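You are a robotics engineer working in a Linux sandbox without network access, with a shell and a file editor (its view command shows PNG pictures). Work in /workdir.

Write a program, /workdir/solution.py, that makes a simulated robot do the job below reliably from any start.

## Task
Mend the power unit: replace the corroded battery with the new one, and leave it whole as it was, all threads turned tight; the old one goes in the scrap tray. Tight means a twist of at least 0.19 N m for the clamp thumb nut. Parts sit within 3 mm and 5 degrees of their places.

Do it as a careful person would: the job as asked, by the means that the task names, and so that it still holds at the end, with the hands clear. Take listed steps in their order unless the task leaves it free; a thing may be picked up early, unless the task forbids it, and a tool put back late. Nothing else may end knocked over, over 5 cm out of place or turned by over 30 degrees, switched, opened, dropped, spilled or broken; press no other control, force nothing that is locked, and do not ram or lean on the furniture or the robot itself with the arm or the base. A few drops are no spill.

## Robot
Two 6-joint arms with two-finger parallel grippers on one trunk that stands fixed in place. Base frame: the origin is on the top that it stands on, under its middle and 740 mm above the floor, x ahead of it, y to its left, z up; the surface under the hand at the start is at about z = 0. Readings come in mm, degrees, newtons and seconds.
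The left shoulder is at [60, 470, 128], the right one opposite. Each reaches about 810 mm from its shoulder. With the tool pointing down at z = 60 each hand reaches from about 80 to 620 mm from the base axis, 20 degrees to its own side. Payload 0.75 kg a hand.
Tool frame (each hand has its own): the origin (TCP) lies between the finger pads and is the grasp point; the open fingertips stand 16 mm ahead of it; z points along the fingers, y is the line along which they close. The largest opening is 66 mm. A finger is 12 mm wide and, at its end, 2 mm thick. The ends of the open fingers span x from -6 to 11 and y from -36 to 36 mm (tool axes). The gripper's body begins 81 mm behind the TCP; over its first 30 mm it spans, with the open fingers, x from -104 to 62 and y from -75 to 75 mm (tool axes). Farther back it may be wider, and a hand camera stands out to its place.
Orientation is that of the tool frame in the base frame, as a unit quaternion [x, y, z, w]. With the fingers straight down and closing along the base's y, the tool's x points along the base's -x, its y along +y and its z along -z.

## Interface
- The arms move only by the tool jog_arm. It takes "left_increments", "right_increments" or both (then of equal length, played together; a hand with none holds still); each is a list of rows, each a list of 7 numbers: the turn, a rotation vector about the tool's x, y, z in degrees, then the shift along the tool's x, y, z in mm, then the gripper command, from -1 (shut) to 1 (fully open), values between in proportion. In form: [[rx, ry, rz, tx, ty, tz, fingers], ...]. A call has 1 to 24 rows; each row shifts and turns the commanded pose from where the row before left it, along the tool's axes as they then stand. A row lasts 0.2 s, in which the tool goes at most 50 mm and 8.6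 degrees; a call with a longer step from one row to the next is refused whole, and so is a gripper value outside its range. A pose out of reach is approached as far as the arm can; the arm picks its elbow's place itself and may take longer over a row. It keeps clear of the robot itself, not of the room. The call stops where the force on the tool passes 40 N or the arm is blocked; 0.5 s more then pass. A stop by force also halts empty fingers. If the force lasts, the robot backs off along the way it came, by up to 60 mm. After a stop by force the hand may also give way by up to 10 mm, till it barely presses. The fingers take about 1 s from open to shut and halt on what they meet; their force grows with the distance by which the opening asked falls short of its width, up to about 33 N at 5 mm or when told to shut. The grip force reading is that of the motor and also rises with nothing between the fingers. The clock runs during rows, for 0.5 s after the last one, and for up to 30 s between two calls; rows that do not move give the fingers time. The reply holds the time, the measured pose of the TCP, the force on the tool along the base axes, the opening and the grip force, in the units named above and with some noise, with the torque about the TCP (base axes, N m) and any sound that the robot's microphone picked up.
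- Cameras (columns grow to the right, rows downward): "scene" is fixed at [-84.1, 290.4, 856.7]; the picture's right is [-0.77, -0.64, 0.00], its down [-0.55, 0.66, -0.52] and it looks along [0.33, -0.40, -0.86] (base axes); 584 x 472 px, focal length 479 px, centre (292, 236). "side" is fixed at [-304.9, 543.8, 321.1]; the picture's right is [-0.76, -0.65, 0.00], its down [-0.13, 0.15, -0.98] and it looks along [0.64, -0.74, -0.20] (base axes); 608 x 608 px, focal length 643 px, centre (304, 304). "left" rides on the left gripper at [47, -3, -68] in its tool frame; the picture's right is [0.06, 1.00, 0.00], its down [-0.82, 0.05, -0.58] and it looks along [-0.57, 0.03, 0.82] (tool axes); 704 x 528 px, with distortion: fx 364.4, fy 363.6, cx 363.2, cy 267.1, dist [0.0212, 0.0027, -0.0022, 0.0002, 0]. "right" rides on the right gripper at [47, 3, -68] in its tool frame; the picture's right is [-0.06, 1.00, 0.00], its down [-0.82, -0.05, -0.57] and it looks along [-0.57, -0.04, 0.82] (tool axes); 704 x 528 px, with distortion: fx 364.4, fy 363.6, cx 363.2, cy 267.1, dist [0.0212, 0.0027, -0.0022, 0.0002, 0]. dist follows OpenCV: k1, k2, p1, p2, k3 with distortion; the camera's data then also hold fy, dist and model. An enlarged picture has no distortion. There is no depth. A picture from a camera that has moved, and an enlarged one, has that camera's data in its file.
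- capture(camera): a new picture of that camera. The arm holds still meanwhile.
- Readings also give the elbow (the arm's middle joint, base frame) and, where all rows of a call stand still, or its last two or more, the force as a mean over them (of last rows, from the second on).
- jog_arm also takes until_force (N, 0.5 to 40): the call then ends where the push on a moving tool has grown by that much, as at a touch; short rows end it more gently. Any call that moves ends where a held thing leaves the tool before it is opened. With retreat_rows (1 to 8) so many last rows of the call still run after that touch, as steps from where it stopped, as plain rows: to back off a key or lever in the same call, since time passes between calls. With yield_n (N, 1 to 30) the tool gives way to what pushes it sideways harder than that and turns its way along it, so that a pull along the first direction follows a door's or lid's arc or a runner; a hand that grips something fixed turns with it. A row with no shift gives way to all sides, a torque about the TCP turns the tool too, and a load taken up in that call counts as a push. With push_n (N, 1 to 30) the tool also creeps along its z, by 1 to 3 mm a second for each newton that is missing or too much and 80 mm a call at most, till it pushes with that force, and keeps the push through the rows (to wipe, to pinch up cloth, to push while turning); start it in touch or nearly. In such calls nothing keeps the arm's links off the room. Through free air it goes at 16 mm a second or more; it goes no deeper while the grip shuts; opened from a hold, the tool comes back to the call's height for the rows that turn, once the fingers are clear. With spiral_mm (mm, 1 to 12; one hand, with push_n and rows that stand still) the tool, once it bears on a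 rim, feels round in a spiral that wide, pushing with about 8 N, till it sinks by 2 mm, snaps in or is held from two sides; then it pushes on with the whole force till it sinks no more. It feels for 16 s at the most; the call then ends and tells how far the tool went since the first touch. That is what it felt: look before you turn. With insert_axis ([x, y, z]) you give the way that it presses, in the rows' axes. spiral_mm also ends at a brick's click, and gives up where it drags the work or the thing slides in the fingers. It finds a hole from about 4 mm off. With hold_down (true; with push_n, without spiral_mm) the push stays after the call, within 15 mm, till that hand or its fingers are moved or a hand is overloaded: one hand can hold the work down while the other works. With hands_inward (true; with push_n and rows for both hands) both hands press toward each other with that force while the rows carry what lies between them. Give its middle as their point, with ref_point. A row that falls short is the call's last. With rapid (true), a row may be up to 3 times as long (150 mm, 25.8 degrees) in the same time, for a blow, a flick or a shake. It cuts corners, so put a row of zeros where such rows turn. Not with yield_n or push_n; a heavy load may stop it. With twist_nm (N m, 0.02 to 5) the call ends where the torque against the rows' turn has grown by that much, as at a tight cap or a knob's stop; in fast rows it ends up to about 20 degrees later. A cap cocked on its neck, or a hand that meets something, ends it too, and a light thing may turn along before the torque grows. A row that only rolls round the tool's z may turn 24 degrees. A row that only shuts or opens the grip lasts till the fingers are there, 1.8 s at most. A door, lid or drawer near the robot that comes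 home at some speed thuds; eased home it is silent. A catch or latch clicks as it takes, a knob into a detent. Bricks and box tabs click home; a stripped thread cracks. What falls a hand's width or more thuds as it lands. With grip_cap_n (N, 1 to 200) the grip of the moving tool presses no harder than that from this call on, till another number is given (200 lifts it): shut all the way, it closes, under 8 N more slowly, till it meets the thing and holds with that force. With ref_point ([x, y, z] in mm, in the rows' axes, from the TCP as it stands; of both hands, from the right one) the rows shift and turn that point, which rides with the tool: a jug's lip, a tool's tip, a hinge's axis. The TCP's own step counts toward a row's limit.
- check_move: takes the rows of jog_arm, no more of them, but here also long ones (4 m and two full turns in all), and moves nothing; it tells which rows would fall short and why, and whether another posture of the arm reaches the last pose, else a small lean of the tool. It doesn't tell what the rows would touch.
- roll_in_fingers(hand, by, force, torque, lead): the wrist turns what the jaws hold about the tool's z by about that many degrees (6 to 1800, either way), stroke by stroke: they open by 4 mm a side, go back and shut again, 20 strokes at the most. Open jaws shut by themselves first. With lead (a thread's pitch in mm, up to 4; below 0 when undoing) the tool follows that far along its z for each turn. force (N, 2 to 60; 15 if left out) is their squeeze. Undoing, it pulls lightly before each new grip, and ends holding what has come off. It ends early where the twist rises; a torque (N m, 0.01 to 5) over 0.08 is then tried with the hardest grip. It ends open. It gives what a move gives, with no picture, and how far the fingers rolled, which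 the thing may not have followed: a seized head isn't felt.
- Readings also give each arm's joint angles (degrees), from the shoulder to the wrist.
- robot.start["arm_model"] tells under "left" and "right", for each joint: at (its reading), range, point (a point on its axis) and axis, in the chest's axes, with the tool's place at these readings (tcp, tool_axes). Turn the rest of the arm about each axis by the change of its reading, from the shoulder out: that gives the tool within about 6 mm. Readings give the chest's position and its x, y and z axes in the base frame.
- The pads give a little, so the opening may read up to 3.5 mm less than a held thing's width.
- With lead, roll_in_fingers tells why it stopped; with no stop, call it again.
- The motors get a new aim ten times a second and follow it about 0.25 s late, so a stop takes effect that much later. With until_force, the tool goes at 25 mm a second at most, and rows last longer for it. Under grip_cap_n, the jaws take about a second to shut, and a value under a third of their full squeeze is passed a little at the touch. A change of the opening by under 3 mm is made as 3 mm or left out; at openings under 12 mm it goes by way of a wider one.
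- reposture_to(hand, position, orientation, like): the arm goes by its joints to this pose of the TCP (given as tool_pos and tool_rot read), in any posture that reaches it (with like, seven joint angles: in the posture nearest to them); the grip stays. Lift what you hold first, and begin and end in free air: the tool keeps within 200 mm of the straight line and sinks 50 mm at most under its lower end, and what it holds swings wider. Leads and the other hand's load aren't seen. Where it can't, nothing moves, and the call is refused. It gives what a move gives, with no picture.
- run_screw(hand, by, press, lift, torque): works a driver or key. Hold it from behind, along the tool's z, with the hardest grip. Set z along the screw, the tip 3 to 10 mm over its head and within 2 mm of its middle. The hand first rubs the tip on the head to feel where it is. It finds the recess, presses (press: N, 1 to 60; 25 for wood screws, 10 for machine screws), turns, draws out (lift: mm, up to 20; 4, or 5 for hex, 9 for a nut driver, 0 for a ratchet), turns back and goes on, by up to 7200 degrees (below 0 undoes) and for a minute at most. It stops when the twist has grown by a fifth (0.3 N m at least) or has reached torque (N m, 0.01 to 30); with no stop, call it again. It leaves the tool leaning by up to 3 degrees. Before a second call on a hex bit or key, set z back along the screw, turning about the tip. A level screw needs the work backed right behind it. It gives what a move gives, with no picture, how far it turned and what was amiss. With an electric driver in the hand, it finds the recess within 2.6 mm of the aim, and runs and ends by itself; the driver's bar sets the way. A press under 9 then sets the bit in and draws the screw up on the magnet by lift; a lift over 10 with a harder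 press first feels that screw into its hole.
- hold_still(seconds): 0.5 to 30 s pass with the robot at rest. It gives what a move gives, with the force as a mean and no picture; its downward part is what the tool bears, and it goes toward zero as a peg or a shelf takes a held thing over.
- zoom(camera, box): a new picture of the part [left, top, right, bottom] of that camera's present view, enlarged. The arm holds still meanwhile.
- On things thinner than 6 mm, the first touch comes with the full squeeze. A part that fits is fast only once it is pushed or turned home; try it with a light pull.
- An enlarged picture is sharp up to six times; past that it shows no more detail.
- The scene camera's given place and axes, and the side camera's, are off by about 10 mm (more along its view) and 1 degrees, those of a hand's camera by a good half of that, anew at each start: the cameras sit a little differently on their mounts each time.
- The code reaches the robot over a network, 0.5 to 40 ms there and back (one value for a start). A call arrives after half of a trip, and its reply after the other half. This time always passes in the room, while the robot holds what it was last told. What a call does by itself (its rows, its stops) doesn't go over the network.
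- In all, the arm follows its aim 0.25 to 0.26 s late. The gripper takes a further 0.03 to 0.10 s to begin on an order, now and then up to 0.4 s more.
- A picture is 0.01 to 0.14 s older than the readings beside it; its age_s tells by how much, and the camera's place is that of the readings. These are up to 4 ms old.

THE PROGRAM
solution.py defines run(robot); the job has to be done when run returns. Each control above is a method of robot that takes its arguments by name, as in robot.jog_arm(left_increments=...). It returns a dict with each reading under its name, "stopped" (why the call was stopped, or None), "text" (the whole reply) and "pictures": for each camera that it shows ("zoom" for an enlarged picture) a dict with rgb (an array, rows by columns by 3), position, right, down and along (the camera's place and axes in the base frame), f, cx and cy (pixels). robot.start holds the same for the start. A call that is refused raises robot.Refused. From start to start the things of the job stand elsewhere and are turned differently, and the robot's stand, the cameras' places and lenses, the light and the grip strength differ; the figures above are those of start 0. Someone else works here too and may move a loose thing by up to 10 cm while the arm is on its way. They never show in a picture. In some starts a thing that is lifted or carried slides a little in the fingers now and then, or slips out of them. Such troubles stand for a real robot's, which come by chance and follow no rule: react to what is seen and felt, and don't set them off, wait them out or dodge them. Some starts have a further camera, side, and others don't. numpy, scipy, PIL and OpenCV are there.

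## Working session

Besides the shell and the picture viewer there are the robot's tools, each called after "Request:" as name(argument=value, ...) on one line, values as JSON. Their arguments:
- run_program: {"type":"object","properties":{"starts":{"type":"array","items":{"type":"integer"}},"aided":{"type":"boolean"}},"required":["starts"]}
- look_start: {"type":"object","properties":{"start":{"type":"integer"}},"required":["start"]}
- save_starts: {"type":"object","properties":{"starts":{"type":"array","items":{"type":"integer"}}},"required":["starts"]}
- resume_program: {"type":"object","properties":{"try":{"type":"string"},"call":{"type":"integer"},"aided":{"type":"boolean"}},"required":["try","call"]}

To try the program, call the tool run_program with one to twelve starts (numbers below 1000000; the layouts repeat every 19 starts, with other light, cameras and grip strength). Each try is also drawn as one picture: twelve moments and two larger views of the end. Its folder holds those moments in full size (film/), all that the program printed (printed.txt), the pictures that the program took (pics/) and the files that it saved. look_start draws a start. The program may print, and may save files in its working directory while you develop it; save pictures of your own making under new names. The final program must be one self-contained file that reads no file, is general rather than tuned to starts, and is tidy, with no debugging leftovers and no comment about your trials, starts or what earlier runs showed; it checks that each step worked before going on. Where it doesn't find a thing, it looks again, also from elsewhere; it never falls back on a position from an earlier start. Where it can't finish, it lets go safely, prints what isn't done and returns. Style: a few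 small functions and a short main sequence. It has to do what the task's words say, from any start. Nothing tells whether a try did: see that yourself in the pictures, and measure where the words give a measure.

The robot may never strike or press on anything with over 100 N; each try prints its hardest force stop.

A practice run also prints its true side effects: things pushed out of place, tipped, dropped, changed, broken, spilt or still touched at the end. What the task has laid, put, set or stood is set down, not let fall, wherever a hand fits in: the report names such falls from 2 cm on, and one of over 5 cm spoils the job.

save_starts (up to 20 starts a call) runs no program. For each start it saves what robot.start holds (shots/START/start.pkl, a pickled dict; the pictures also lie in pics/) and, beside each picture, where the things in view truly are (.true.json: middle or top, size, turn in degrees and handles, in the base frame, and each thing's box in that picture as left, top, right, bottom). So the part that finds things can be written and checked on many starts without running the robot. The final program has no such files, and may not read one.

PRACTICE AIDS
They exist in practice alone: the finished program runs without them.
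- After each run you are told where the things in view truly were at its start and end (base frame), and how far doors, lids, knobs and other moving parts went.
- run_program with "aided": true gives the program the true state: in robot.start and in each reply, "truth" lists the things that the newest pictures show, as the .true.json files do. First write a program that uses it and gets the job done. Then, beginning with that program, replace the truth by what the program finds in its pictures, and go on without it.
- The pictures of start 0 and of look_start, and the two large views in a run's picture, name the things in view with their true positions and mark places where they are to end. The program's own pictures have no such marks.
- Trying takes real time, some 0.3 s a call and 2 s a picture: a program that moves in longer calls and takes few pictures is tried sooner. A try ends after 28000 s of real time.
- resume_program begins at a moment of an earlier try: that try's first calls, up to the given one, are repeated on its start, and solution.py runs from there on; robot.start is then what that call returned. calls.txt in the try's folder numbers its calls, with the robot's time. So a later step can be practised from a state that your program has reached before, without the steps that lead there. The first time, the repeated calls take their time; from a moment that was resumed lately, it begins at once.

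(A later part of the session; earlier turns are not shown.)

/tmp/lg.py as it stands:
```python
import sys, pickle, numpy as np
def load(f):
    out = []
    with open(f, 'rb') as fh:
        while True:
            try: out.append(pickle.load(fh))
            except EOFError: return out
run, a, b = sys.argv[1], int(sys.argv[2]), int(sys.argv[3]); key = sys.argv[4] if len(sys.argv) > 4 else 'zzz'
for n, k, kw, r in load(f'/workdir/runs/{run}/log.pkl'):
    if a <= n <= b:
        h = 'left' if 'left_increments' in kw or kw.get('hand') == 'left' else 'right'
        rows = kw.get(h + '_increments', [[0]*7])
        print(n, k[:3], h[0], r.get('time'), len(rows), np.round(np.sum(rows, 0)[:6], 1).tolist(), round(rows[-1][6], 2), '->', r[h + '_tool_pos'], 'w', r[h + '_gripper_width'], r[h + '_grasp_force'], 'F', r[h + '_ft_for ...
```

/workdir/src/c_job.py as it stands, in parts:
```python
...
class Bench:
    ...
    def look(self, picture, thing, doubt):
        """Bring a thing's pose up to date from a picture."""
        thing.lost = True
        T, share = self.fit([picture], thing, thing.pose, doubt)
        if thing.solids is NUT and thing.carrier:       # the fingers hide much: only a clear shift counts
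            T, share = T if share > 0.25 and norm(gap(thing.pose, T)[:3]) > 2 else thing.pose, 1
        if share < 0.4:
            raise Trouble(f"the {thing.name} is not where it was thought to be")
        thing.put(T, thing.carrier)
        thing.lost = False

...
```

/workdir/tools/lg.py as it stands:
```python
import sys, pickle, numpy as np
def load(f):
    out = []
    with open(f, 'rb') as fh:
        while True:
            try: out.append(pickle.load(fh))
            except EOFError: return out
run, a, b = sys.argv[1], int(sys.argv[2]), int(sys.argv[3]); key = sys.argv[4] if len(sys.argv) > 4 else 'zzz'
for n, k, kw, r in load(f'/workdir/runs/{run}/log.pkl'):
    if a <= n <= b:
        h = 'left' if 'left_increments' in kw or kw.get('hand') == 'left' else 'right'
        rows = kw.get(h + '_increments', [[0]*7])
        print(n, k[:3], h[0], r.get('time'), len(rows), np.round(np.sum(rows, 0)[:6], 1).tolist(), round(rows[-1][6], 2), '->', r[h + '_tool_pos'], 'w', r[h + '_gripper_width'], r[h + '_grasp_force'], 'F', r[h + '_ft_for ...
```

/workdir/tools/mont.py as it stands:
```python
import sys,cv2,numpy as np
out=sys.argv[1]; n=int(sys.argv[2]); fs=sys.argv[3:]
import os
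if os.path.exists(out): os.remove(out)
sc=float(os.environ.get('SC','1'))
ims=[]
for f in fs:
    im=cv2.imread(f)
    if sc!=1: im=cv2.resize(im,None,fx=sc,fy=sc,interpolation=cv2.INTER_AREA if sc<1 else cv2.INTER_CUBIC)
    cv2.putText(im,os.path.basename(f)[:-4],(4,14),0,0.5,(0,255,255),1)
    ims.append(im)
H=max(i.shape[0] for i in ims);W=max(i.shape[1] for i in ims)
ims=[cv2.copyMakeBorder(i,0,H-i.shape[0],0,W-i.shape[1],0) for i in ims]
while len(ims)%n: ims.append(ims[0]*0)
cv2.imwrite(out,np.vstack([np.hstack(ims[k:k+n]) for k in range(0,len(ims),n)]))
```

```bash
cd /workdir && for d in runs/071*; do echo $d; grep -E "DROP|!!|pin |roomy|NOT DONE" $d/dbg.txt | grep -v -E "feel_ar|as much as|held from|pin D_014|too little" | sed 's/; the commanded pose is now the measured one//; s/the part has slipped out of the fingers <.*/slipped/; s/is not where it was thought to be/notwhere/; s/  */ /g' | cut -c1-140 | head -24; done
```

```text
runs/071_start1
 DROP new battery [-92.5 112.9 104.2 16.3 -15.2 115.7]
 !! #71 slipped
 pin D_019 new battery [174.4 23.8 0. ] -> [177.2 24.7 4.7 -4.5 -1.8 117. ] [170 27 31]y29t4 2
 DROP clamp bar [-0.4 -1.2 87.7 -0.8 0. 0.1]
 !! #301 slipped
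 pin D_036 clamp bar [285.2 -43.4 0. ] -> [270.9 -81.1 55.5 -0.3 -0.8 -1.4] [263 -80 64]y-90t0 3
 DROP old battery [ 3.2 -48.3 93.9 -1.5 1.1 -0.1]
 !! #367 slipped
 pin D_046 old battery [292.9 -77.9 0. ] -> [276.4 -92.8 51.2 -8. 0.7 136.5] [273 -76 60]y-12t90 2
 !! #376 the old battery notwhere < look look find recover persist experiment run
 pin D_048 old battery [ 286.9 -161.9 0. ] -> [ 301.6 -161.7 -5. -7.1 -1.4 -91.5] [273 -76 60]y-12t90 2
 !! #383 the old battery notwhere < look look find recover persist experiment run
 pin D_050 old battery [287.9 -70.9 0. ] -> [ 289. -104.2 54.6 -3.4 4.2 -21.2] [273 -76 60]y-12t90 1
 !! #396 the old battery notwhere < look look watch reach_for pick_up carry scrap
 pin D_054 old battery [296. -75.8 0. ] -> [ 285.9 -103.5 53.8 -2.2 -4.6 -30.7] [273 -76 60]y-12t90 2
 !! #411 the old battery notwhere < look look watch reach_for pick_up carry scrap
 pin D_058 old battery [290.5 -78. 0. ] -> [ 286.6 -115.3 52.3 -17.5 -11.2 -29.3] [273 -76 60]y-12t90 2
 !! #420 the old battery notwhere < look look find recover persist experiment run
 pin D_060 old battery [336.5 -45. 0. ] -> [346.7 -68.9 26.6 -0.2 -20.4 -1.5] [273 -76 60]y-12t90 2
 !! #427 the old battery notwhere < look look find recover persist experiment run
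 pin D_062 old battery [288.5 -62. 0. ] -> [286.8 -65.4 -1.7 -0. 0.1 -29.4] [273 -76 60]y-12t90 2
 !! #440 the old battery notwhere < look look watch reach_for pick_up carry scrap
 pin D_066 old battery [290.3 -83.8 0. ] -> [293. -96.1 3.8 -9.7 -9.7 -60.2] [272 -75 60]y-9t90 2
 roomy [ 0. -7.3 0. 0. 0. 0. ] 55 -2.1 3.5
runs/071_start10
 DROP connector [-86.7 -0.8 31.2 1.6 -0.6 -1. ]
 !! #105 slipped
 pin D_024 connector [ 169.3 -179.6 0. ] -> [ 169.4 -178.2 -2.1 -0.3 -0.1 -3.3] [ 167 -179 13]y-92t0 2
 DROP thumb nut [ -0.4 67.7 91.7 -1.5 1.3 -133.6]
 !! #256 slipped
 pin D_032 thumb nut [ 244.2 -121.1 38. ] -> [ 249.6 -109.2 5. 0. 0. 180. ] [ 246 -110 13]y-25t0 [ 218 -309 6]y-83t0 2
 !! #283 the fingers missed the thumb nut < grip pick_up carry recover persist experiment run
 pin D_036 thumb nut [ 251. -109. 0.] -> [ 251. -109.6 10. 0. 0. 180. ] [ 248 -109 13]y-21t0 [ 218 -309 6]y-83t0 2
 !! #348 slipped
 pin D_041 thumb nut [ 216.1 -128.1 38. ] -> [ 225.1 -117.4 5. 0. 0. 0. ] [ 222 -117 13]y-26t0 [ 218 -309 6]y-83t0 2
 roomy [ 0. 0. 0. 0. 0. -90.] 44 -14.3 2.4
 !! #363 stopped in row 5 (right hand): the force on the tool passed its limit at 44 N (the readings are from after the stop) < play play jo
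 roomy [ 0. 0. 0. 0. 0. -90.] 44 -14.3 1.9
 !! #371 stopped in row 4 (right hand): the force on the tool passed its limit at 42 N (the readings are from after the stop) < play play jo
 roomy [ 0. 0. 0. 0. 0. -90.] 44 -14.3 1.7
 !! #379 something is in the tool's way < settle settle reach_for pick_up carry recover persist
 roomy [ 0. 0. 0. 0. 0. -90.] 44 -14.3 1.7
 !! #394 something is in the tool's way < settle settle reach_for pick_up carry recover persist
 roomy [ 0. 0. 0. 0. 0. -90.] 44 -14.3 1.0
 !! #408 something is in the tool's way < settle settle reach_for pick_up carry recover persist
NOT DONE nut1
runs/071_start12
 DROP thumb nut [-10.5 -84.8 112. 0.5 0.3 -72.1]
 !! #144 slipped
 pin D_023 thumb nut [ 98.8 -200.5 0. ] -> [ 98.8 -200.5 0. 0. 0. 0. ] [163 38 75]y-90t0 [ 99 -198 7]y-13t176 3
 DROP clamp bar [ 124.6 -127. 14.1 -0.3 0.7 0.5]
 !! #256 slipped
 pin D_033 clamp bar [ 287.4 -161.8 0. ] -> [ 287.6 -161.8 -0.2 -0.1 0. -0.2] [163 -30 64]y-90t0 3
 DROP old battery [ 3.1 -44.2 95.1 -3.6 0.6 -27.2]
 !! #289 slipped
 pin D_039 old battery [ 90.5 -49.1 0. ] -> [ 95.4 -48.4 7.8 -0.6 2.7 -0.5] [163 -30 35]y-90t0 2
 !! #298 the old battery notwhere < look look find recover persist experiment run
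 pin D_041 old battery [ 94.5 -46.1 0. ] -> [ 88.2 -45.9 3.5 4.9 12.9 7.4] [163 -30 35]y-90t0 2
 !! #305 the old battery notwhere < look look find recover persist experiment run
 pin D_043 old battery [ 89.5 -46.1 0. ] -> [103.6 -41.9 6.6 4.9 -10. 9.7] [163 -30 35]y-90t0 2
 !! #312 the old battery notwhere < look look find recover persist experiment run
 pin D_045 old battery [ 93. -47. 0.] -> [ 85.1 -46.7 6.4 2.5 17. 10.1] [163 -30 35]y-90t0 2
 !! #322 the old battery notwhere < look look find recover persist experiment run
 pin D_047 old battery [ 89. -47. 0.] -> [ 83.5 -46.9 8. 3. 17.8 13.2] [163 -30 35]y-90t0 2
 !! #330 the old battery notwhere < look look find recover persist experiment run
 pin D_049 old battery [ 89. -46. 0.] -> [ 96.4 -41.5 2.6 7.8 -1.9 8.4] [163 -30 35]y-90t0 2
 !! #343 the old battery notwhere < look look watch reach_for pick_up carry scrap
 pin D_053 old battery [ 85.6 -41.7 0. ] -> [ 93.4 -46.9 6.6 -2.8 -2.6 1.2] [163 -30 35]y-90t0 2
 !! #353 the old battery notwhere < look look find recover persist experiment run
 pin D_055 old battery [ 94.6 -41.7 0. ] -> [ 92.6 -46.1 3.4 0.1 1.4 7.7] [163 -30 35]y-90t0 2
 !! #360 the old battery notwhere < look look find recover persist experiment run
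runs/071_start15
 DROP new battery [ 25.3 248.9 95.1 2.5 -1.7 91.8]
 !! #69 slipped
 pin D_019 new battery [301. 121.7 0. ] -> [300.8 124.9 -0.5 2.6 -2.2 80.4] [288 126 28]y-9t0 2
 DROP thumb nut [ -0.5 -68. 81.2 0.3 0.5 -143.2]
 !! #211 slipped
 pin D_031 thumb nut [ 284.9 -188.7 38. ] -> [ 271.9 -204.3 75. 0. 0. 180. ] [263 -62 75]y-90t0 [ 263 -198 81]y25t0 3
 !! #240 stopped in row 6 (right hand): the held thing left the tool < play play twist twist stroke unscrew pick_up
 DROP thumb nut [ 0.4 67.3 92.3 0.1 0.1 -132.8]
 !! #340 slipped
 pin D_041 thumb nut [287.1 -51.7 38. ] -> [276.8 -68.9 75. 0. 0. 180. ] [264 -63 81]y39t0 [ 213 -258 6]y-132t0 2
 !! #366 stopped in row 6 (right hand): the held thing left the tool < play play twist twist stroke unscrew pick_up
 DROP clamp bar [-125.7 -95.1 14. -0.7 0.1 0.2]
 !! #526 slipped
 pin D_071 clamp bar [ 154.6 -233.4 0. ] -> [ 154.5 -233.8 -0.1 -0. -0.6 -1.7] [ 144 -231 5]y-91t0 3
runs/071_start16
 DROP thumb nut [-1.7 68.5 92.2 -0.3 0.5 96.6]
 !! #219 slipped
 pin D_026 thumb nut [209.3 91.6 75. ] -> [209.3 91.6 75. 0. 0. 180. ] [215 91 82]y49t9 [ 167 -109 6]y-102t0 3
 DROP old battery [ 109. -177.9 128.9 -22. 12.2 -24.5]
 !! #321 slipped
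 pin D_040 old battery [ 337.4 -129.8 0. ] -> [ 339.1 -129.4 0.4 0.1 0. -51.4] [ 345 -130 28]y-143t0 2
 !! #330 the old battery notwhere < look look find recover persist experiment run
 pin D_042 old battery [ 338.4 -126.8 0. ] -> [ 342.2 -130.4 -3.5 -1.1 -5.2 -51.6] [ 345 -130 28]y-143t0 2
 !! #337 the old battery notwhere < look look find recover persist experiment run
 pin D_044 old battery [ 337. -129. 0.] -> [ 339.1 -132.3 1.4 -2. -1.1 -51.3] [ 345 -130 28]y-143t0 2
 !! #349 the old battery notwhere < look look find recover persist experiment run
 pin D_046 old battery [ 338. -130. 0.] -> [ 339.6 -131. 0.8 -0.6 -1.2 -51.3] [ 345 -130 28]y-143t0 2
 !! #357 the old battery notwhere < look look find recover persist experiment run
 pin D_048 old battery [ 339. -129. 0.] -> [ 346.1 -123. -0.5 0.1 -0. -54.6] [ 345 -130 28]y-143t0 1
 !! #365 the old battery notwhere < look look find recover persist experiment run
 pin D_050 old battery [ 341. -127. 0.] -> [ 341.4 -130. 0.1 1. -4.3 -51.1] [ 345 -130 28]y-143t0 2
 !! #374 the old battery notwhere < look look find recover persist experiment run
 pin D_052 old battery [ 342. -133. 0.] -> [ 350.4 -143.9 -7.4 -11.7 -10.6 -53.4] [ 345 -130 28]y-143t0 1
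 !! #402 the old battery notwhere < look look watch reach_for pick_up carry scrap
 pin D_056 old battery [ 339.4 -129.9 0. ] -> [ 339.3 -129.9 -0.1 0. -0. -51.3] [ 345 -130 28]y-143t0 2
 !! #412 the old battery notwhere < look look find recover persist experiment run
 pin D_058 old battery [ 340.4 -126.9 0. ] -> [ 341.7 -130. -0.3 0.7 -3.5 -51.5] [ 345 -130 28]y-143t0 2
 !! #419 the old battery notwhere < look look find recover persist experiment run
 pin D_060 old battery [ 337. -130. 0.] -> [ 339.3 -129.9 -0.4 0. -0. -50.9] [ 345 -130 28]y-143t0 2
runs/071_start2
 DROP new battery [ 29.6 236.2 98.9 2. -0.2 108.3]
 !! #70 slipped
 pin D_019 new battery [221.9 178.5 0. ] -> [222.1 179.7 0.6 0.6 -0.6 85.3] [230 179 28]y-5t0 2
 DROP connector [ 17.4 -6.8 100.6 -0.2 -0.2 0.1]
 !! #134 slipped
 pin D_028 connector [235.9 -45.2 0. ] -> [219.4 -87.4 68.3 0.3 1.5 1.8] [231 -87 81]y-88t6 1
 DROP old battery [ 7.1 -57.1 93.9 -2.9 0.3 -38.9]
 !! #379 slipped
 pin D_050 old battery [198.8 -78.7 0. ] -> [230.7 -53.5 3. 19.7 1.4 -94. ] [203 -96 41]y-122t90 2
 !! #388 the old battery notwhere < look look find recover persist experiment run
 pin D_052 old battery [ 174.8 -133.7 0. ] -> [202.7 -94.2 5.5 5.6 -15.3 -2.2] [203 -96 41]y-122t90 2
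 roomy [0. 0. 0. 0. 0. 0.] 55 -2.2 0.4
 !! #431 the new battery notwhere < look look pick_up carry recover persist experiment
 !! #436 the new battery notwhere < look look glance set_down free_hands recover persist
 pin D_058 new battery [ 260.8 -467.4 0. ] -> [ 261. -468.1 1. -0.1 -0.1 84.5] [ 271 -468 28]y-5t0 2
 !! #462 the old battery notwhere < look look watch reach_for pick_up carry scrap
 pin D_062 old battery [194.2 -94.7 0. ] -> [191.7 -95.5 8.2 1.1 -1.1 -32.8] [203 -96 41]y-122t90 2
 !! #478 the old battery notwhere < look look watch reach_for pick_up carry scrap
 pin D_066 old battery [194.6 -93.7 0. ] -> [193.8 -95.4 12.8 3.8 -4.5 -34.3] [203 -96 41]y-122t90 2
 !! #493 the old battery notwhere < look look watch reach_for pick_up carry scrap
 pin D_070 old battery [192.7 -95.2 0. ] -> [196.3 -95.9 7.6 0. -7.5 -34.5] [203 -96 41]y-122t90 2
 !! #502 the old battery notwhere < look look find recover persist experiment run
 pin D_072 old battery [201.7 -98.2 0. ] -> [205.5 -98.7 0.9 3.4 -0.7 -50.8] [203 -96 41]y-122t90 1
 !! #509 the old battery notwhere < look look find recover persist experiment run
runs/071_start4
 DROP new battery [ 71.9 188.4 90.5 2.8 -1. 42.1]
 !! #68 slipped
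 pin D_019 new battery [360.1 173.8 0. ] -> [359.6 175.3 0.1 0.3 -0.3 95. ] [365 175 28]y4t0 2
 DROP clamp bar [-122.8 -56.5 97.9 -0.2 0.1 -0.2]
 !! #320 slipped
 pin D_040 clamp bar [ 53.4 -73.6 0. ] -> [ 52.8 -75.4 -1. -0.7 -2.9 -14.1] [139 -85 104]y-90t1 3
 DROP old battery [ 7.9 -64. 93.3 -1.5 -0.4 -41.3]
 !! #353 slipped
 pin D_046 old battery [ 359.3 -183.7 0. ] -> [ 354.6 -170.5 33.3 12. 8.8 -94.8] [263 -30 35]y-90t0 2
 !! #362 the old battery notwhere < look look find recover persist experiment run
 pin D_048 old battery [ 266.3 -110.7 0. ] -> [294.5 -99. 6.9 7.8 3.1 -88.8] [263 -30 35]y-90t0 2
 !! #370 the old battery notwhere < look look find recover persist experiment run
 pin D_050 old battery [ 358.3 -186.7 0. ] -> [ 358.5 -177.2 -3.5 -6.2 2.6 -95.4] [263 -30 35]y-90t0 2
 !! #377 the old battery notwhere < look look find recover persist experiment run
 pin D_052 old battery [ 357. -185. 0.] -> [ 365.3 -180.2 -13.6 -0.4 -0.1 -95.2] [263 -30 35]y-90t0 2
 roomy [0. 7.3 0. 0. 0. 0. ] 63 -1.5 4.5
 !! #393 the old battery notwhere < look look watch reach_for pick_up carry scrap
 pin D_056 old battery [ 361.1 -183.3 0. ] -> [ 361.8 -171.8 20.8 5.2 0.5 -95.6] [263 -30 35]y-90t0 2
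 !! #403 the old battery notwhere < look look find recover persist experiment run
 pin D_058 old battery [ 359.1 -183.3 0. ] -> [ 354.4 -173.8 33.2 10.9 9.9 -95.2] [263 -30 35]y-90t0 2
 !! #410 the old battery notwhere < look look find recover persist experiment run
 pin D_060 old battery [ 364.1 -183.3 0. ] -> [ 359.9 -166.6 4.7 6.5 14.4 -94.3] [263 -30 35]y-90t0 2
 roomy [ 0. -7.3 0. 0. 0. 0. ] 63 -0.7 5.1
 !! #423 the old battery notwhere < look look watch reach_for pick_up carry scrap
runs/071_start7
 !! #245 slipped
 pin D_030 thumb nut [234.5 -93.8 38. ] -> [ 225.8 -111.2 75. 0. 0. 180. ] [ 213 -112 81]y49t0 [ 120 -253 6]y-86t0 2
 !! #272 stopped in row 6 (right hand): the held thing left the tool < play play twist twist stroke unscrew pick_up
 DROP thumb nut [ -2.9 72.2 105.1 -1. 0.1 124.8]
 !! #302 slipped
 pin D_037 thumb nut [ 309. -127. 0.] -> [ 306.5 -127.1 5. 0. 0. 180. ] [ 122 -120 12]y17t90 [ 120 -253 6]y-86t0 2
 roomy [ 0. 0. 0. 0. 0. 90.] 44 -6.4 2.2
 !! #333 the thumb nut notwhere < look look watch reach_for pick_up carry recover
 pin D_040 thumb nut [ 244.2 -223.9 38. ] -> [ 243.7 -224.1 45. 0. 0. 180. ] [ 122 -120 12]y17t90 [ 120 -253 6]y-86t0 2
 !! #347 the thumb nut notwhere < look look watch reach_for pick_up carry recover
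 pin D_043 thumb nut [ 222.5 -123.3 75. ] -> [ 226.1 -111.2 60. 0. 0. 180. ] [ 122 -120 12]y17t90 [ 120 -253 6]y-86t0 2
 !! #359 the thumb nut notwhere < look look watch reach_for pick_up carry recover
 pin D_046 thumb nut [237.9 -87.7 0. ] -> [ 227.3 -108.1 50. 0. 0. 180. ] [ 122 -120 12]y17t90 [ 120 -253 6]y-86t0 2
 !! #372 the thumb nut notwhere < look look watch reach_for pick_up carry recover
 pin D_049 thumb nut [237.3 -89.1 0. ] -> [ 226.7 -109.8 55. 0. 0. 180. ] [ 122 -120 12]y17t90 [ 120 -253 6]y-86t0 3
 !! #385 the thumb nut notwhere < look look watch reach_for pick_up carry recover
NOT DONE nut1
```

```bash
cd /workdir && SC=0.55 python3 tools/mont.py /tmp/a.png 4 runs/071_start1/D_046_{0,1}.jpg runs/071_start2/D_050_{0,1}.jpg runs/071_start4/D_046_{0,1}.jpg runs/071_start12/D_039_{0,1}.jpg runs/071_start16/D_040_{0,1}.jpg runs/071_start16/L041.jpg runs/071_start16/L055.jpg; tail -22 runs/071_start12/dbg.txt | cut -c1-170
```

```text
  !! #516 the old battery is not where it was thought to be < look look watch reach_for pick_up carry scrap
  L093 #516 old batte q0.12 d [ 4.5 -2.7  0.6  0.   0.   0.2] at [519.2 -35.1  40.9  20.6  -5.3 -63.5] [163 -30  35]y-90t0
Trouble: the old battery is not where it was thought to be
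   spot [519.7 -29.9] [519.7 -35.9 -24. ] 0.47
  !! #525 too little of the thing is in view < outlines fit_edges g fit <genexpr> pin_down pin
  !! #525 too little of the thing is in view < outlines fit_edges g fit <genexpr> pin_down pin
  !! #525 too little of the thing is in view < outlines fit_edges g fit <genexpr> pin_down pin
  !! #525 too little of the thing is in view < outlines fit_edges g fit <genexpr> pin_down pin
  !! #525 too little of the thing is in view < outlines fit_edges g fit <genexpr> pin_down pin
   pin D_094 old battery [519.7 -35.9   0. ] -> [527.1 -65.7  48.6   8.5 -29.2 -13.1]  [163 -30  35]y-90t0 1
  !! #525 the old battery is not where it was thought to be < look look find recover persist experiment run
  L095 #525 old batte q0.25 d [ 1.7 -2.6 -0.4 -0.  -0.1  0.2] at [528.3 -68.7  48.6   8.4 -29.3 -12.9] [163 -30  35]y-90t0
   spot [429.7 -29.9] [510.7 -60.9  33. ] 0.46
   pin D_096 old battery [510.7 -60.9   0. ] -> [ 508.8  -62.5   20.1  -12.2    2.6 -154.2]  [163 -30  35]y-90t0 2
  L097 #532 old batte q0.44 d [ 0.  -0.2  0.  -0.2 -0.   0.4] at [ 508.7  -62.3   20.2  -12.2    2.8 -153.8] [163 -30  35]y-90t0
   spot [ 200.6 -292.6] [ 200.6 -292.6    0. ] 0.93
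  L098 #535 scrap tra q0.99 d [-0.3 -0.2  0.8 -0.8 -0.3  0.2] at [ 200.3 -292.8    0.8   -0.8   -0.3    0.2] [ 201 -290   15]y-90t0
  L099 #538 old batte q0.57 d [-9.  -1.   0.3  0.7  0.4 -4.5] at [ 516.3  -57.5   19.2  -11.8    1.6 -158.2] [163 -30  35]y-90t0
  !! #540 something is in the tool's way < settle settle reach_for pick_up carry scrap persist
Trouble: something is in the tool's way
NOT DONE old
== end call 540
```

View /tmp/a.png

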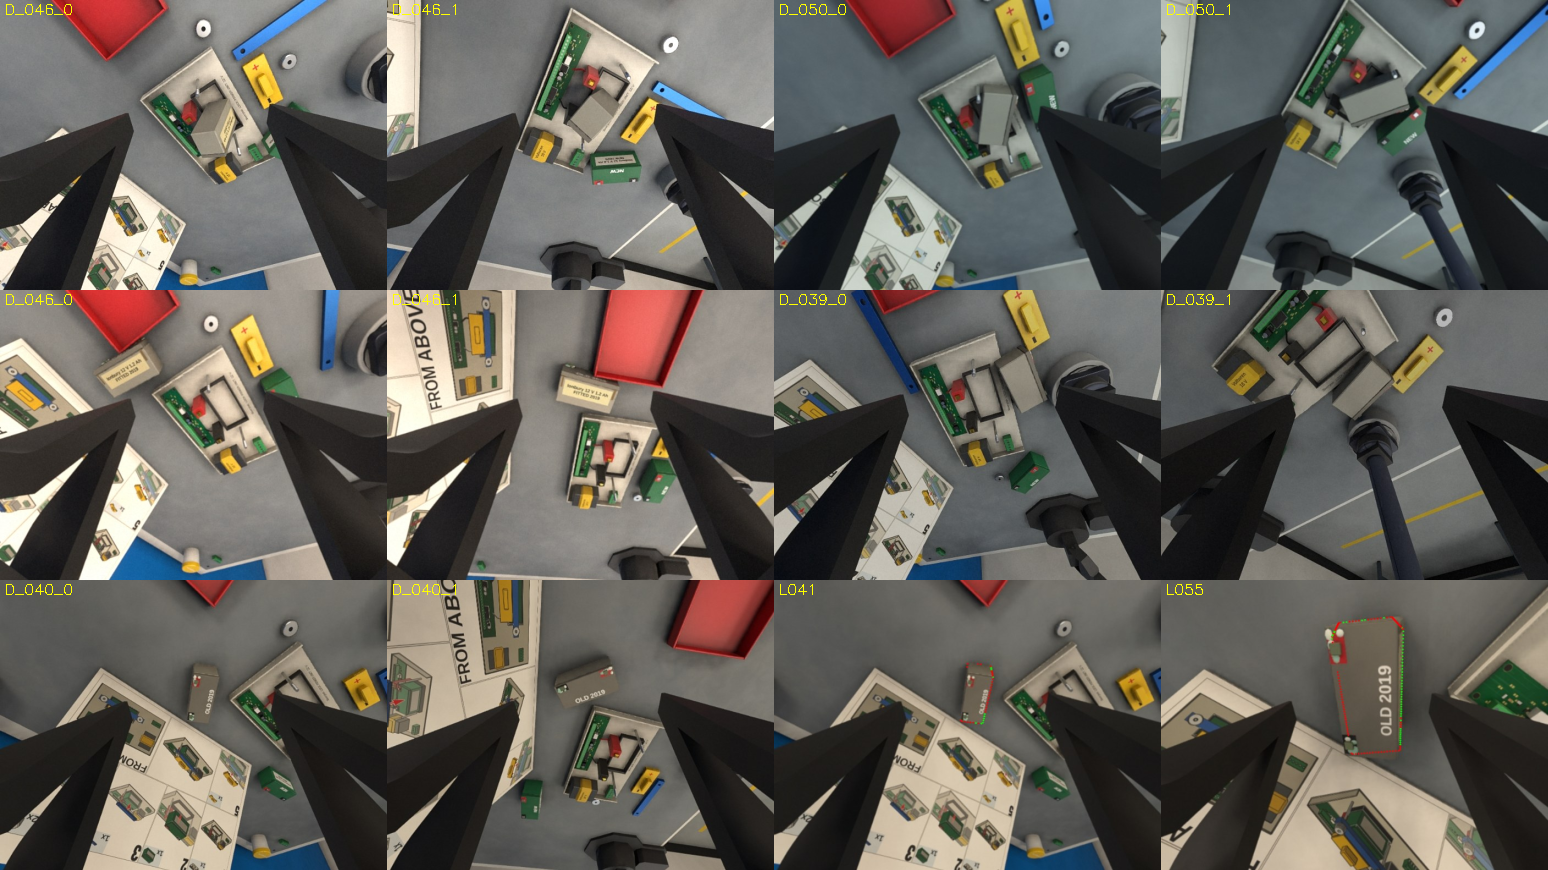

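```bash
cd /workdir && sed -n '/#256/,/#363/p' runs/071_start10/dbg.txt | grep -v -E "^Trouble|#[0-9]+ jog" | cut -c1-175 | head -40; echo; sed -n '/== nut1/,/#245/p' runs/071_start7/dbg.txt | tail -7 | cut -c1-175;  echo; grep -E "scrap tra|hold|let go|lower" runs/071_start16/dbg.txt | tail -14 | cut -c1-150; python3 tools/lg.py 071_start10 272 284 2>&1 | cut -c1-170 | head -14
```

```text
  !! #256 the part has slipped out of the fingers < play play jog move pick_up carry take_out
   pin D_032 thumb nut [ 244.2 -121.1   38. ] -> [ 249.6 -109.2    5.     0.     0.   180. ]  [ 246 -110   13]y-25t0 [ 218 -309    6]y-83t0 2
  L033 #267 thumb nut q0.57 d [0. 0. 0. 0. 0. 0.] at [ 249.6 -109.2    5.     0.     0.   180. ] [ 246 -110   13]y-25t0 [ 218 -309    6]y-83t0
   place thumb nut [-86.   91.4   0. ] 0.1 s
  L034 #271 thumb nut q0.69 d [-1.   1.5  0.   0.   0.   0. ] at [ 250.6 -110.7    5.     0.     0.   180. ] [ 246 -110   13]y-25t0 [ 218 -309    6]y-83t0
  L035 #278 thumb nut q0.55 d [-0.2  0.5  0.   0.   0.   0. ] at [ 250.9 -111.2    5.     0.     0.   180. ] [ 246 -110   13]y-25t0 [ 218 -309    6]y-83t0
  !! #283 the fingers missed the thumb nut < grip pick_up carry recover persist experiment run
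   pin D_036 thumb nut [ 251. -109.    0.] -> [ 251.  -109.6   10.     0.     0.   180. ]  [ 248 -109   13]y-21t0 [ 218 -309    6]y-83t0 2
  L037 #331 thumb nut q0.57 d [0. 0. 0. 0. 0. 0.] at [ 251.  -109.6   10.     0.     0.   180. ] [ 248 -109   13]y-21t0 [ 218 -309    6]y-83t0
   place thumb nut [-86.   91.4   0. ] 0.2 s
  L038 #335 thumb nut q0.50 d [-1.5 -0.2  0.   0.   0.   0. ] at [ 252.5 -109.4   10.     0.     0.   180. ] [ 248 -109   13]y-21t0 [ 218 -309    6]y-83t0
  L039 #339 thumb nut q0.45 d [-0.2 -1.   0.   0.   0.   0. ] at [ 252.8 -108.4   10.     0.     0.   180. ] [ 248 -109   13]y-21t0 [ 218 -309    6]y-83t0
   hold right 27.6 [ 0.   0.6 19.8]
  L040 #346 thumb nut q0.32 d [ 1.3 -0.8  0.   0.   0.  -0. ] at [ 251.8 -109.4   16.3   -1.7   -2.  -179.4] [ 245 -112   17]y-23t14 [ 218 -309    6]y-83t0
  !! #348 the part has slipped out of the fingers < play play jog move travel set_down carry
   pin D_041 thumb nut [ 216.1 -128.1   38. ] -> [ 225.1 -117.4    5.     0.     0.     0. ]  [ 222 -117   13]y-26t0 [ 218 -309    6]y-83t0 2
  L042 #357 thumb nut q0.58 d [0. 0. 0. 0. 0. 0.] at [ 225.1 -117.4    5.     0.     0.     0. ] [ 222 -117   13]y-26t0 [ 218 -309    6]y-83t0
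   place thumb nut [-86.   91.4   0. ] 0.1 s
   roomy [  0.   0.   0.   0.   0. -90.] 44 -14.3 2.4
  L043 #361 thumb nut q0.68 d [ 0.5 -1.   0.   0.   0.   0. ] at [ 225.6 -118.4    5.     0.     0.     0. ] [ 222 -117   13]y-26t0 [ 218 -309    6]y-83t0

    tw #223 -165 [ 225.8 -111.5   94.2] 23.8 -0.05 [(97.0, 73.0), (-86.0, 0.0)] [([59.0, 69.0], 0)]
    tw #228 -165 [ 226.2 -111.3   94.5] 23.8 0.0 [(65.0, 74.0), (-86.0, 0.0)] [([59.0, 69.0], 0)]
   gives False [0.4, 1.0, -1.1]
    tw #239 -165 [ 226.6 -111.1   96.3] 23.5 -0.02 [(36.0, 75.0), (-86.0, 0.0)] [([59.0, 69.0], 0)]
   gives True [0.7, 4.1, -0.8]
   hold right 23.5 [ 0.  0. 20.]
    #245 jog_arm  ['stopped in row 8 (right hand): the held thing left the tool; the commanded pose is now the measured one']

   lower [ 0.1 -0.   1.9 -0.  -0.1 -0.1] F [0.8, -0.7, 8.5]
   let go thumb nut [-45.4 -62.  -66.9  -0.1   0.    0. ]
   hold left 23.8 [ 0.  0. 20.]
   hold left 22.7 [ 0.  0. 20.]
   lower [-1.2 -0.4 -1.4 -0.1 -0.3 -0.6] F [-1.1, 3.0, 9.5]
   let go thumb nut [  4.4 121.  -70.3   0.4   0.   -0.6]
   hold left 16.8 [ 0.  -0.2 18.8]
   lower [ 1.2 -1.4  0.3 -0.4 -0.2  0. ] F [0.1, 0.7, 10.8]
   let go clamp bar [-133.5  147.7  -58.8    0.    -0.1    0.2]
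  L036 #300 scrap tra q0.70 d [ 1.  -0.4 -2.8 -0.2 -0.3  1.1] at [ 248.  -240.3   -2.8   -0.4    0.3 -178.9] [ 251 -240   15]y-90t0
   hold right 42.7 [ 0.   0.3 47.6]
  L054 #398 scrap tra q0.93 d [ 1.4 -0.6  0.4  0.2  0.1 -0.1] at [ 184.5 -313.7    0.4    0.1    0.1    8.9] [ 188 -312   15]y-82t0
  L062 #435 scrap tra q0.95 d [-0.2  0.   0.1  0.1 -0.1 -0.3] at [ 184.2 -313.7    0.1    0.1   -0.     8.7] [ 188 -312   15]y-82t0
  L066 #452 scrap tra q0.99 d [-0.  -0.3  0.3 -0.1  0.2 -0.4] at [ 184.2 -313.4    0.3    0.2    0.1 -171.4] [ 188 -312   15]y-82t0
272 jog r 497.2 5 [-0.3, 0.2, -0.1, 13.3, 1.2, 27.0] 0.33 -> [250.2, -110.7, 77.1] w 43.2 0.0 F [-2.6, -7.2, 16.4] T -0.09  []
273 jog r 499.1 7 [0.9, -1.0, -0.8, -1.1, -5.0, 32.8] 0.33 -> [246.9, -110.7, 33.7] w 44.0 0.9 F [2.4, -0.1, 1.3] T 0.05  []
274 jog r 500.4 4 [-0.9, 1.6, -0.0, -0.3, 1.5, -18.9] 0.33 -> [246.9, -112.1, 37.2] w 44.0 1.8 F [4.9, 4.9, -1.5] T 0.1  []
275 jog r 501.8 4 [-0.6, 1.3, 0.5, 4.5, 1.7, -5.3] 0.33 -> [247.3, -109.7, 42.7] w 43.6 0.5 F [2.7, 3.1, -1.2] T 0.02  []
276 jog r 503.1 4 [0.9, -2.2, 0.0, -3.0, -1.6, 13.2] 0.33 -> [247.5, -110.3, 42.2] w 43.6 1.0 F [0.0, -2.6, 1.1] T -0.03  []
277 jog r 503.9 1 [-0.3, 0.8, 0.0, -0.1, 0.3, -5.4] 0.33 -> [247.3, -110.7, 42.3] w 44.0 1.6 F [0.9, -0.9, -1.7] T 0.06  []
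279 jog r 505.5 5 [0.6, -1.2, 0.0, -3.8, -2.7, 28.3] 0.33 -> [246.4, -113.4, 21.5] w 43.6 0.3 F [1.9, 0.5, 1.2] T 0.05  []
280 jog r 506.8 4 [-0.6, 1.5, 0.1, 5.5, 3.2, -10.4] 0.33 -> [246.2, -111.9, 22.9] w 43.6 0.0 F [1.2, -0.9, -0.2] T -0.01  []
281 jog r 508.2 4 [-0.1, -0.1, -0.4, -0.9, -0.5, 1.2] 0.33 -> [246.7, -111.1, 22.9] w 43.6 0.1 F [0.5, 0.2, 0.8] T 0.05  []
282 jog r 508.9 1 [0.1, -0.1, 0.3, -0.6, -0.5, -0.5] 0.33 -> [246.4, -111.0, 22.9] w 43.6 0.6 F [0.9, -0.2, -1.1] T 0.0  []
283 jog r 514.8 3 [0.0, 0.0, 0.0, 0.0, 0.0, 0.0] -1.0 -> [252.4, -112.9, 23.8] w 29.6 32.6 F [8.6, -1.4, -1.3] T 0.71  []
284 jog r 516.2 3 [0.0, 0.0, 0.0, 0.0, 0.0, 0.0] 0.38 -> [247.1, -110.4, 23.9] w 45.6 0.0 F [-0.2, -0.5, -0.9] T 0.03  []
```

```bash
cd /workdir && SC=0.55 python3 tools/mont.py /tmp/a.png 4 runs/071_start10/D_032_0.jpg runs/071_start10/L03{4,5}.jpg runs/071_start10/D_036_0.jpg runs/071_start10/L03{8,9}.jpg runs/071_start10/L040.jpg runs/071_start10/D_041_0.jpg
```

```text
(no output)
```

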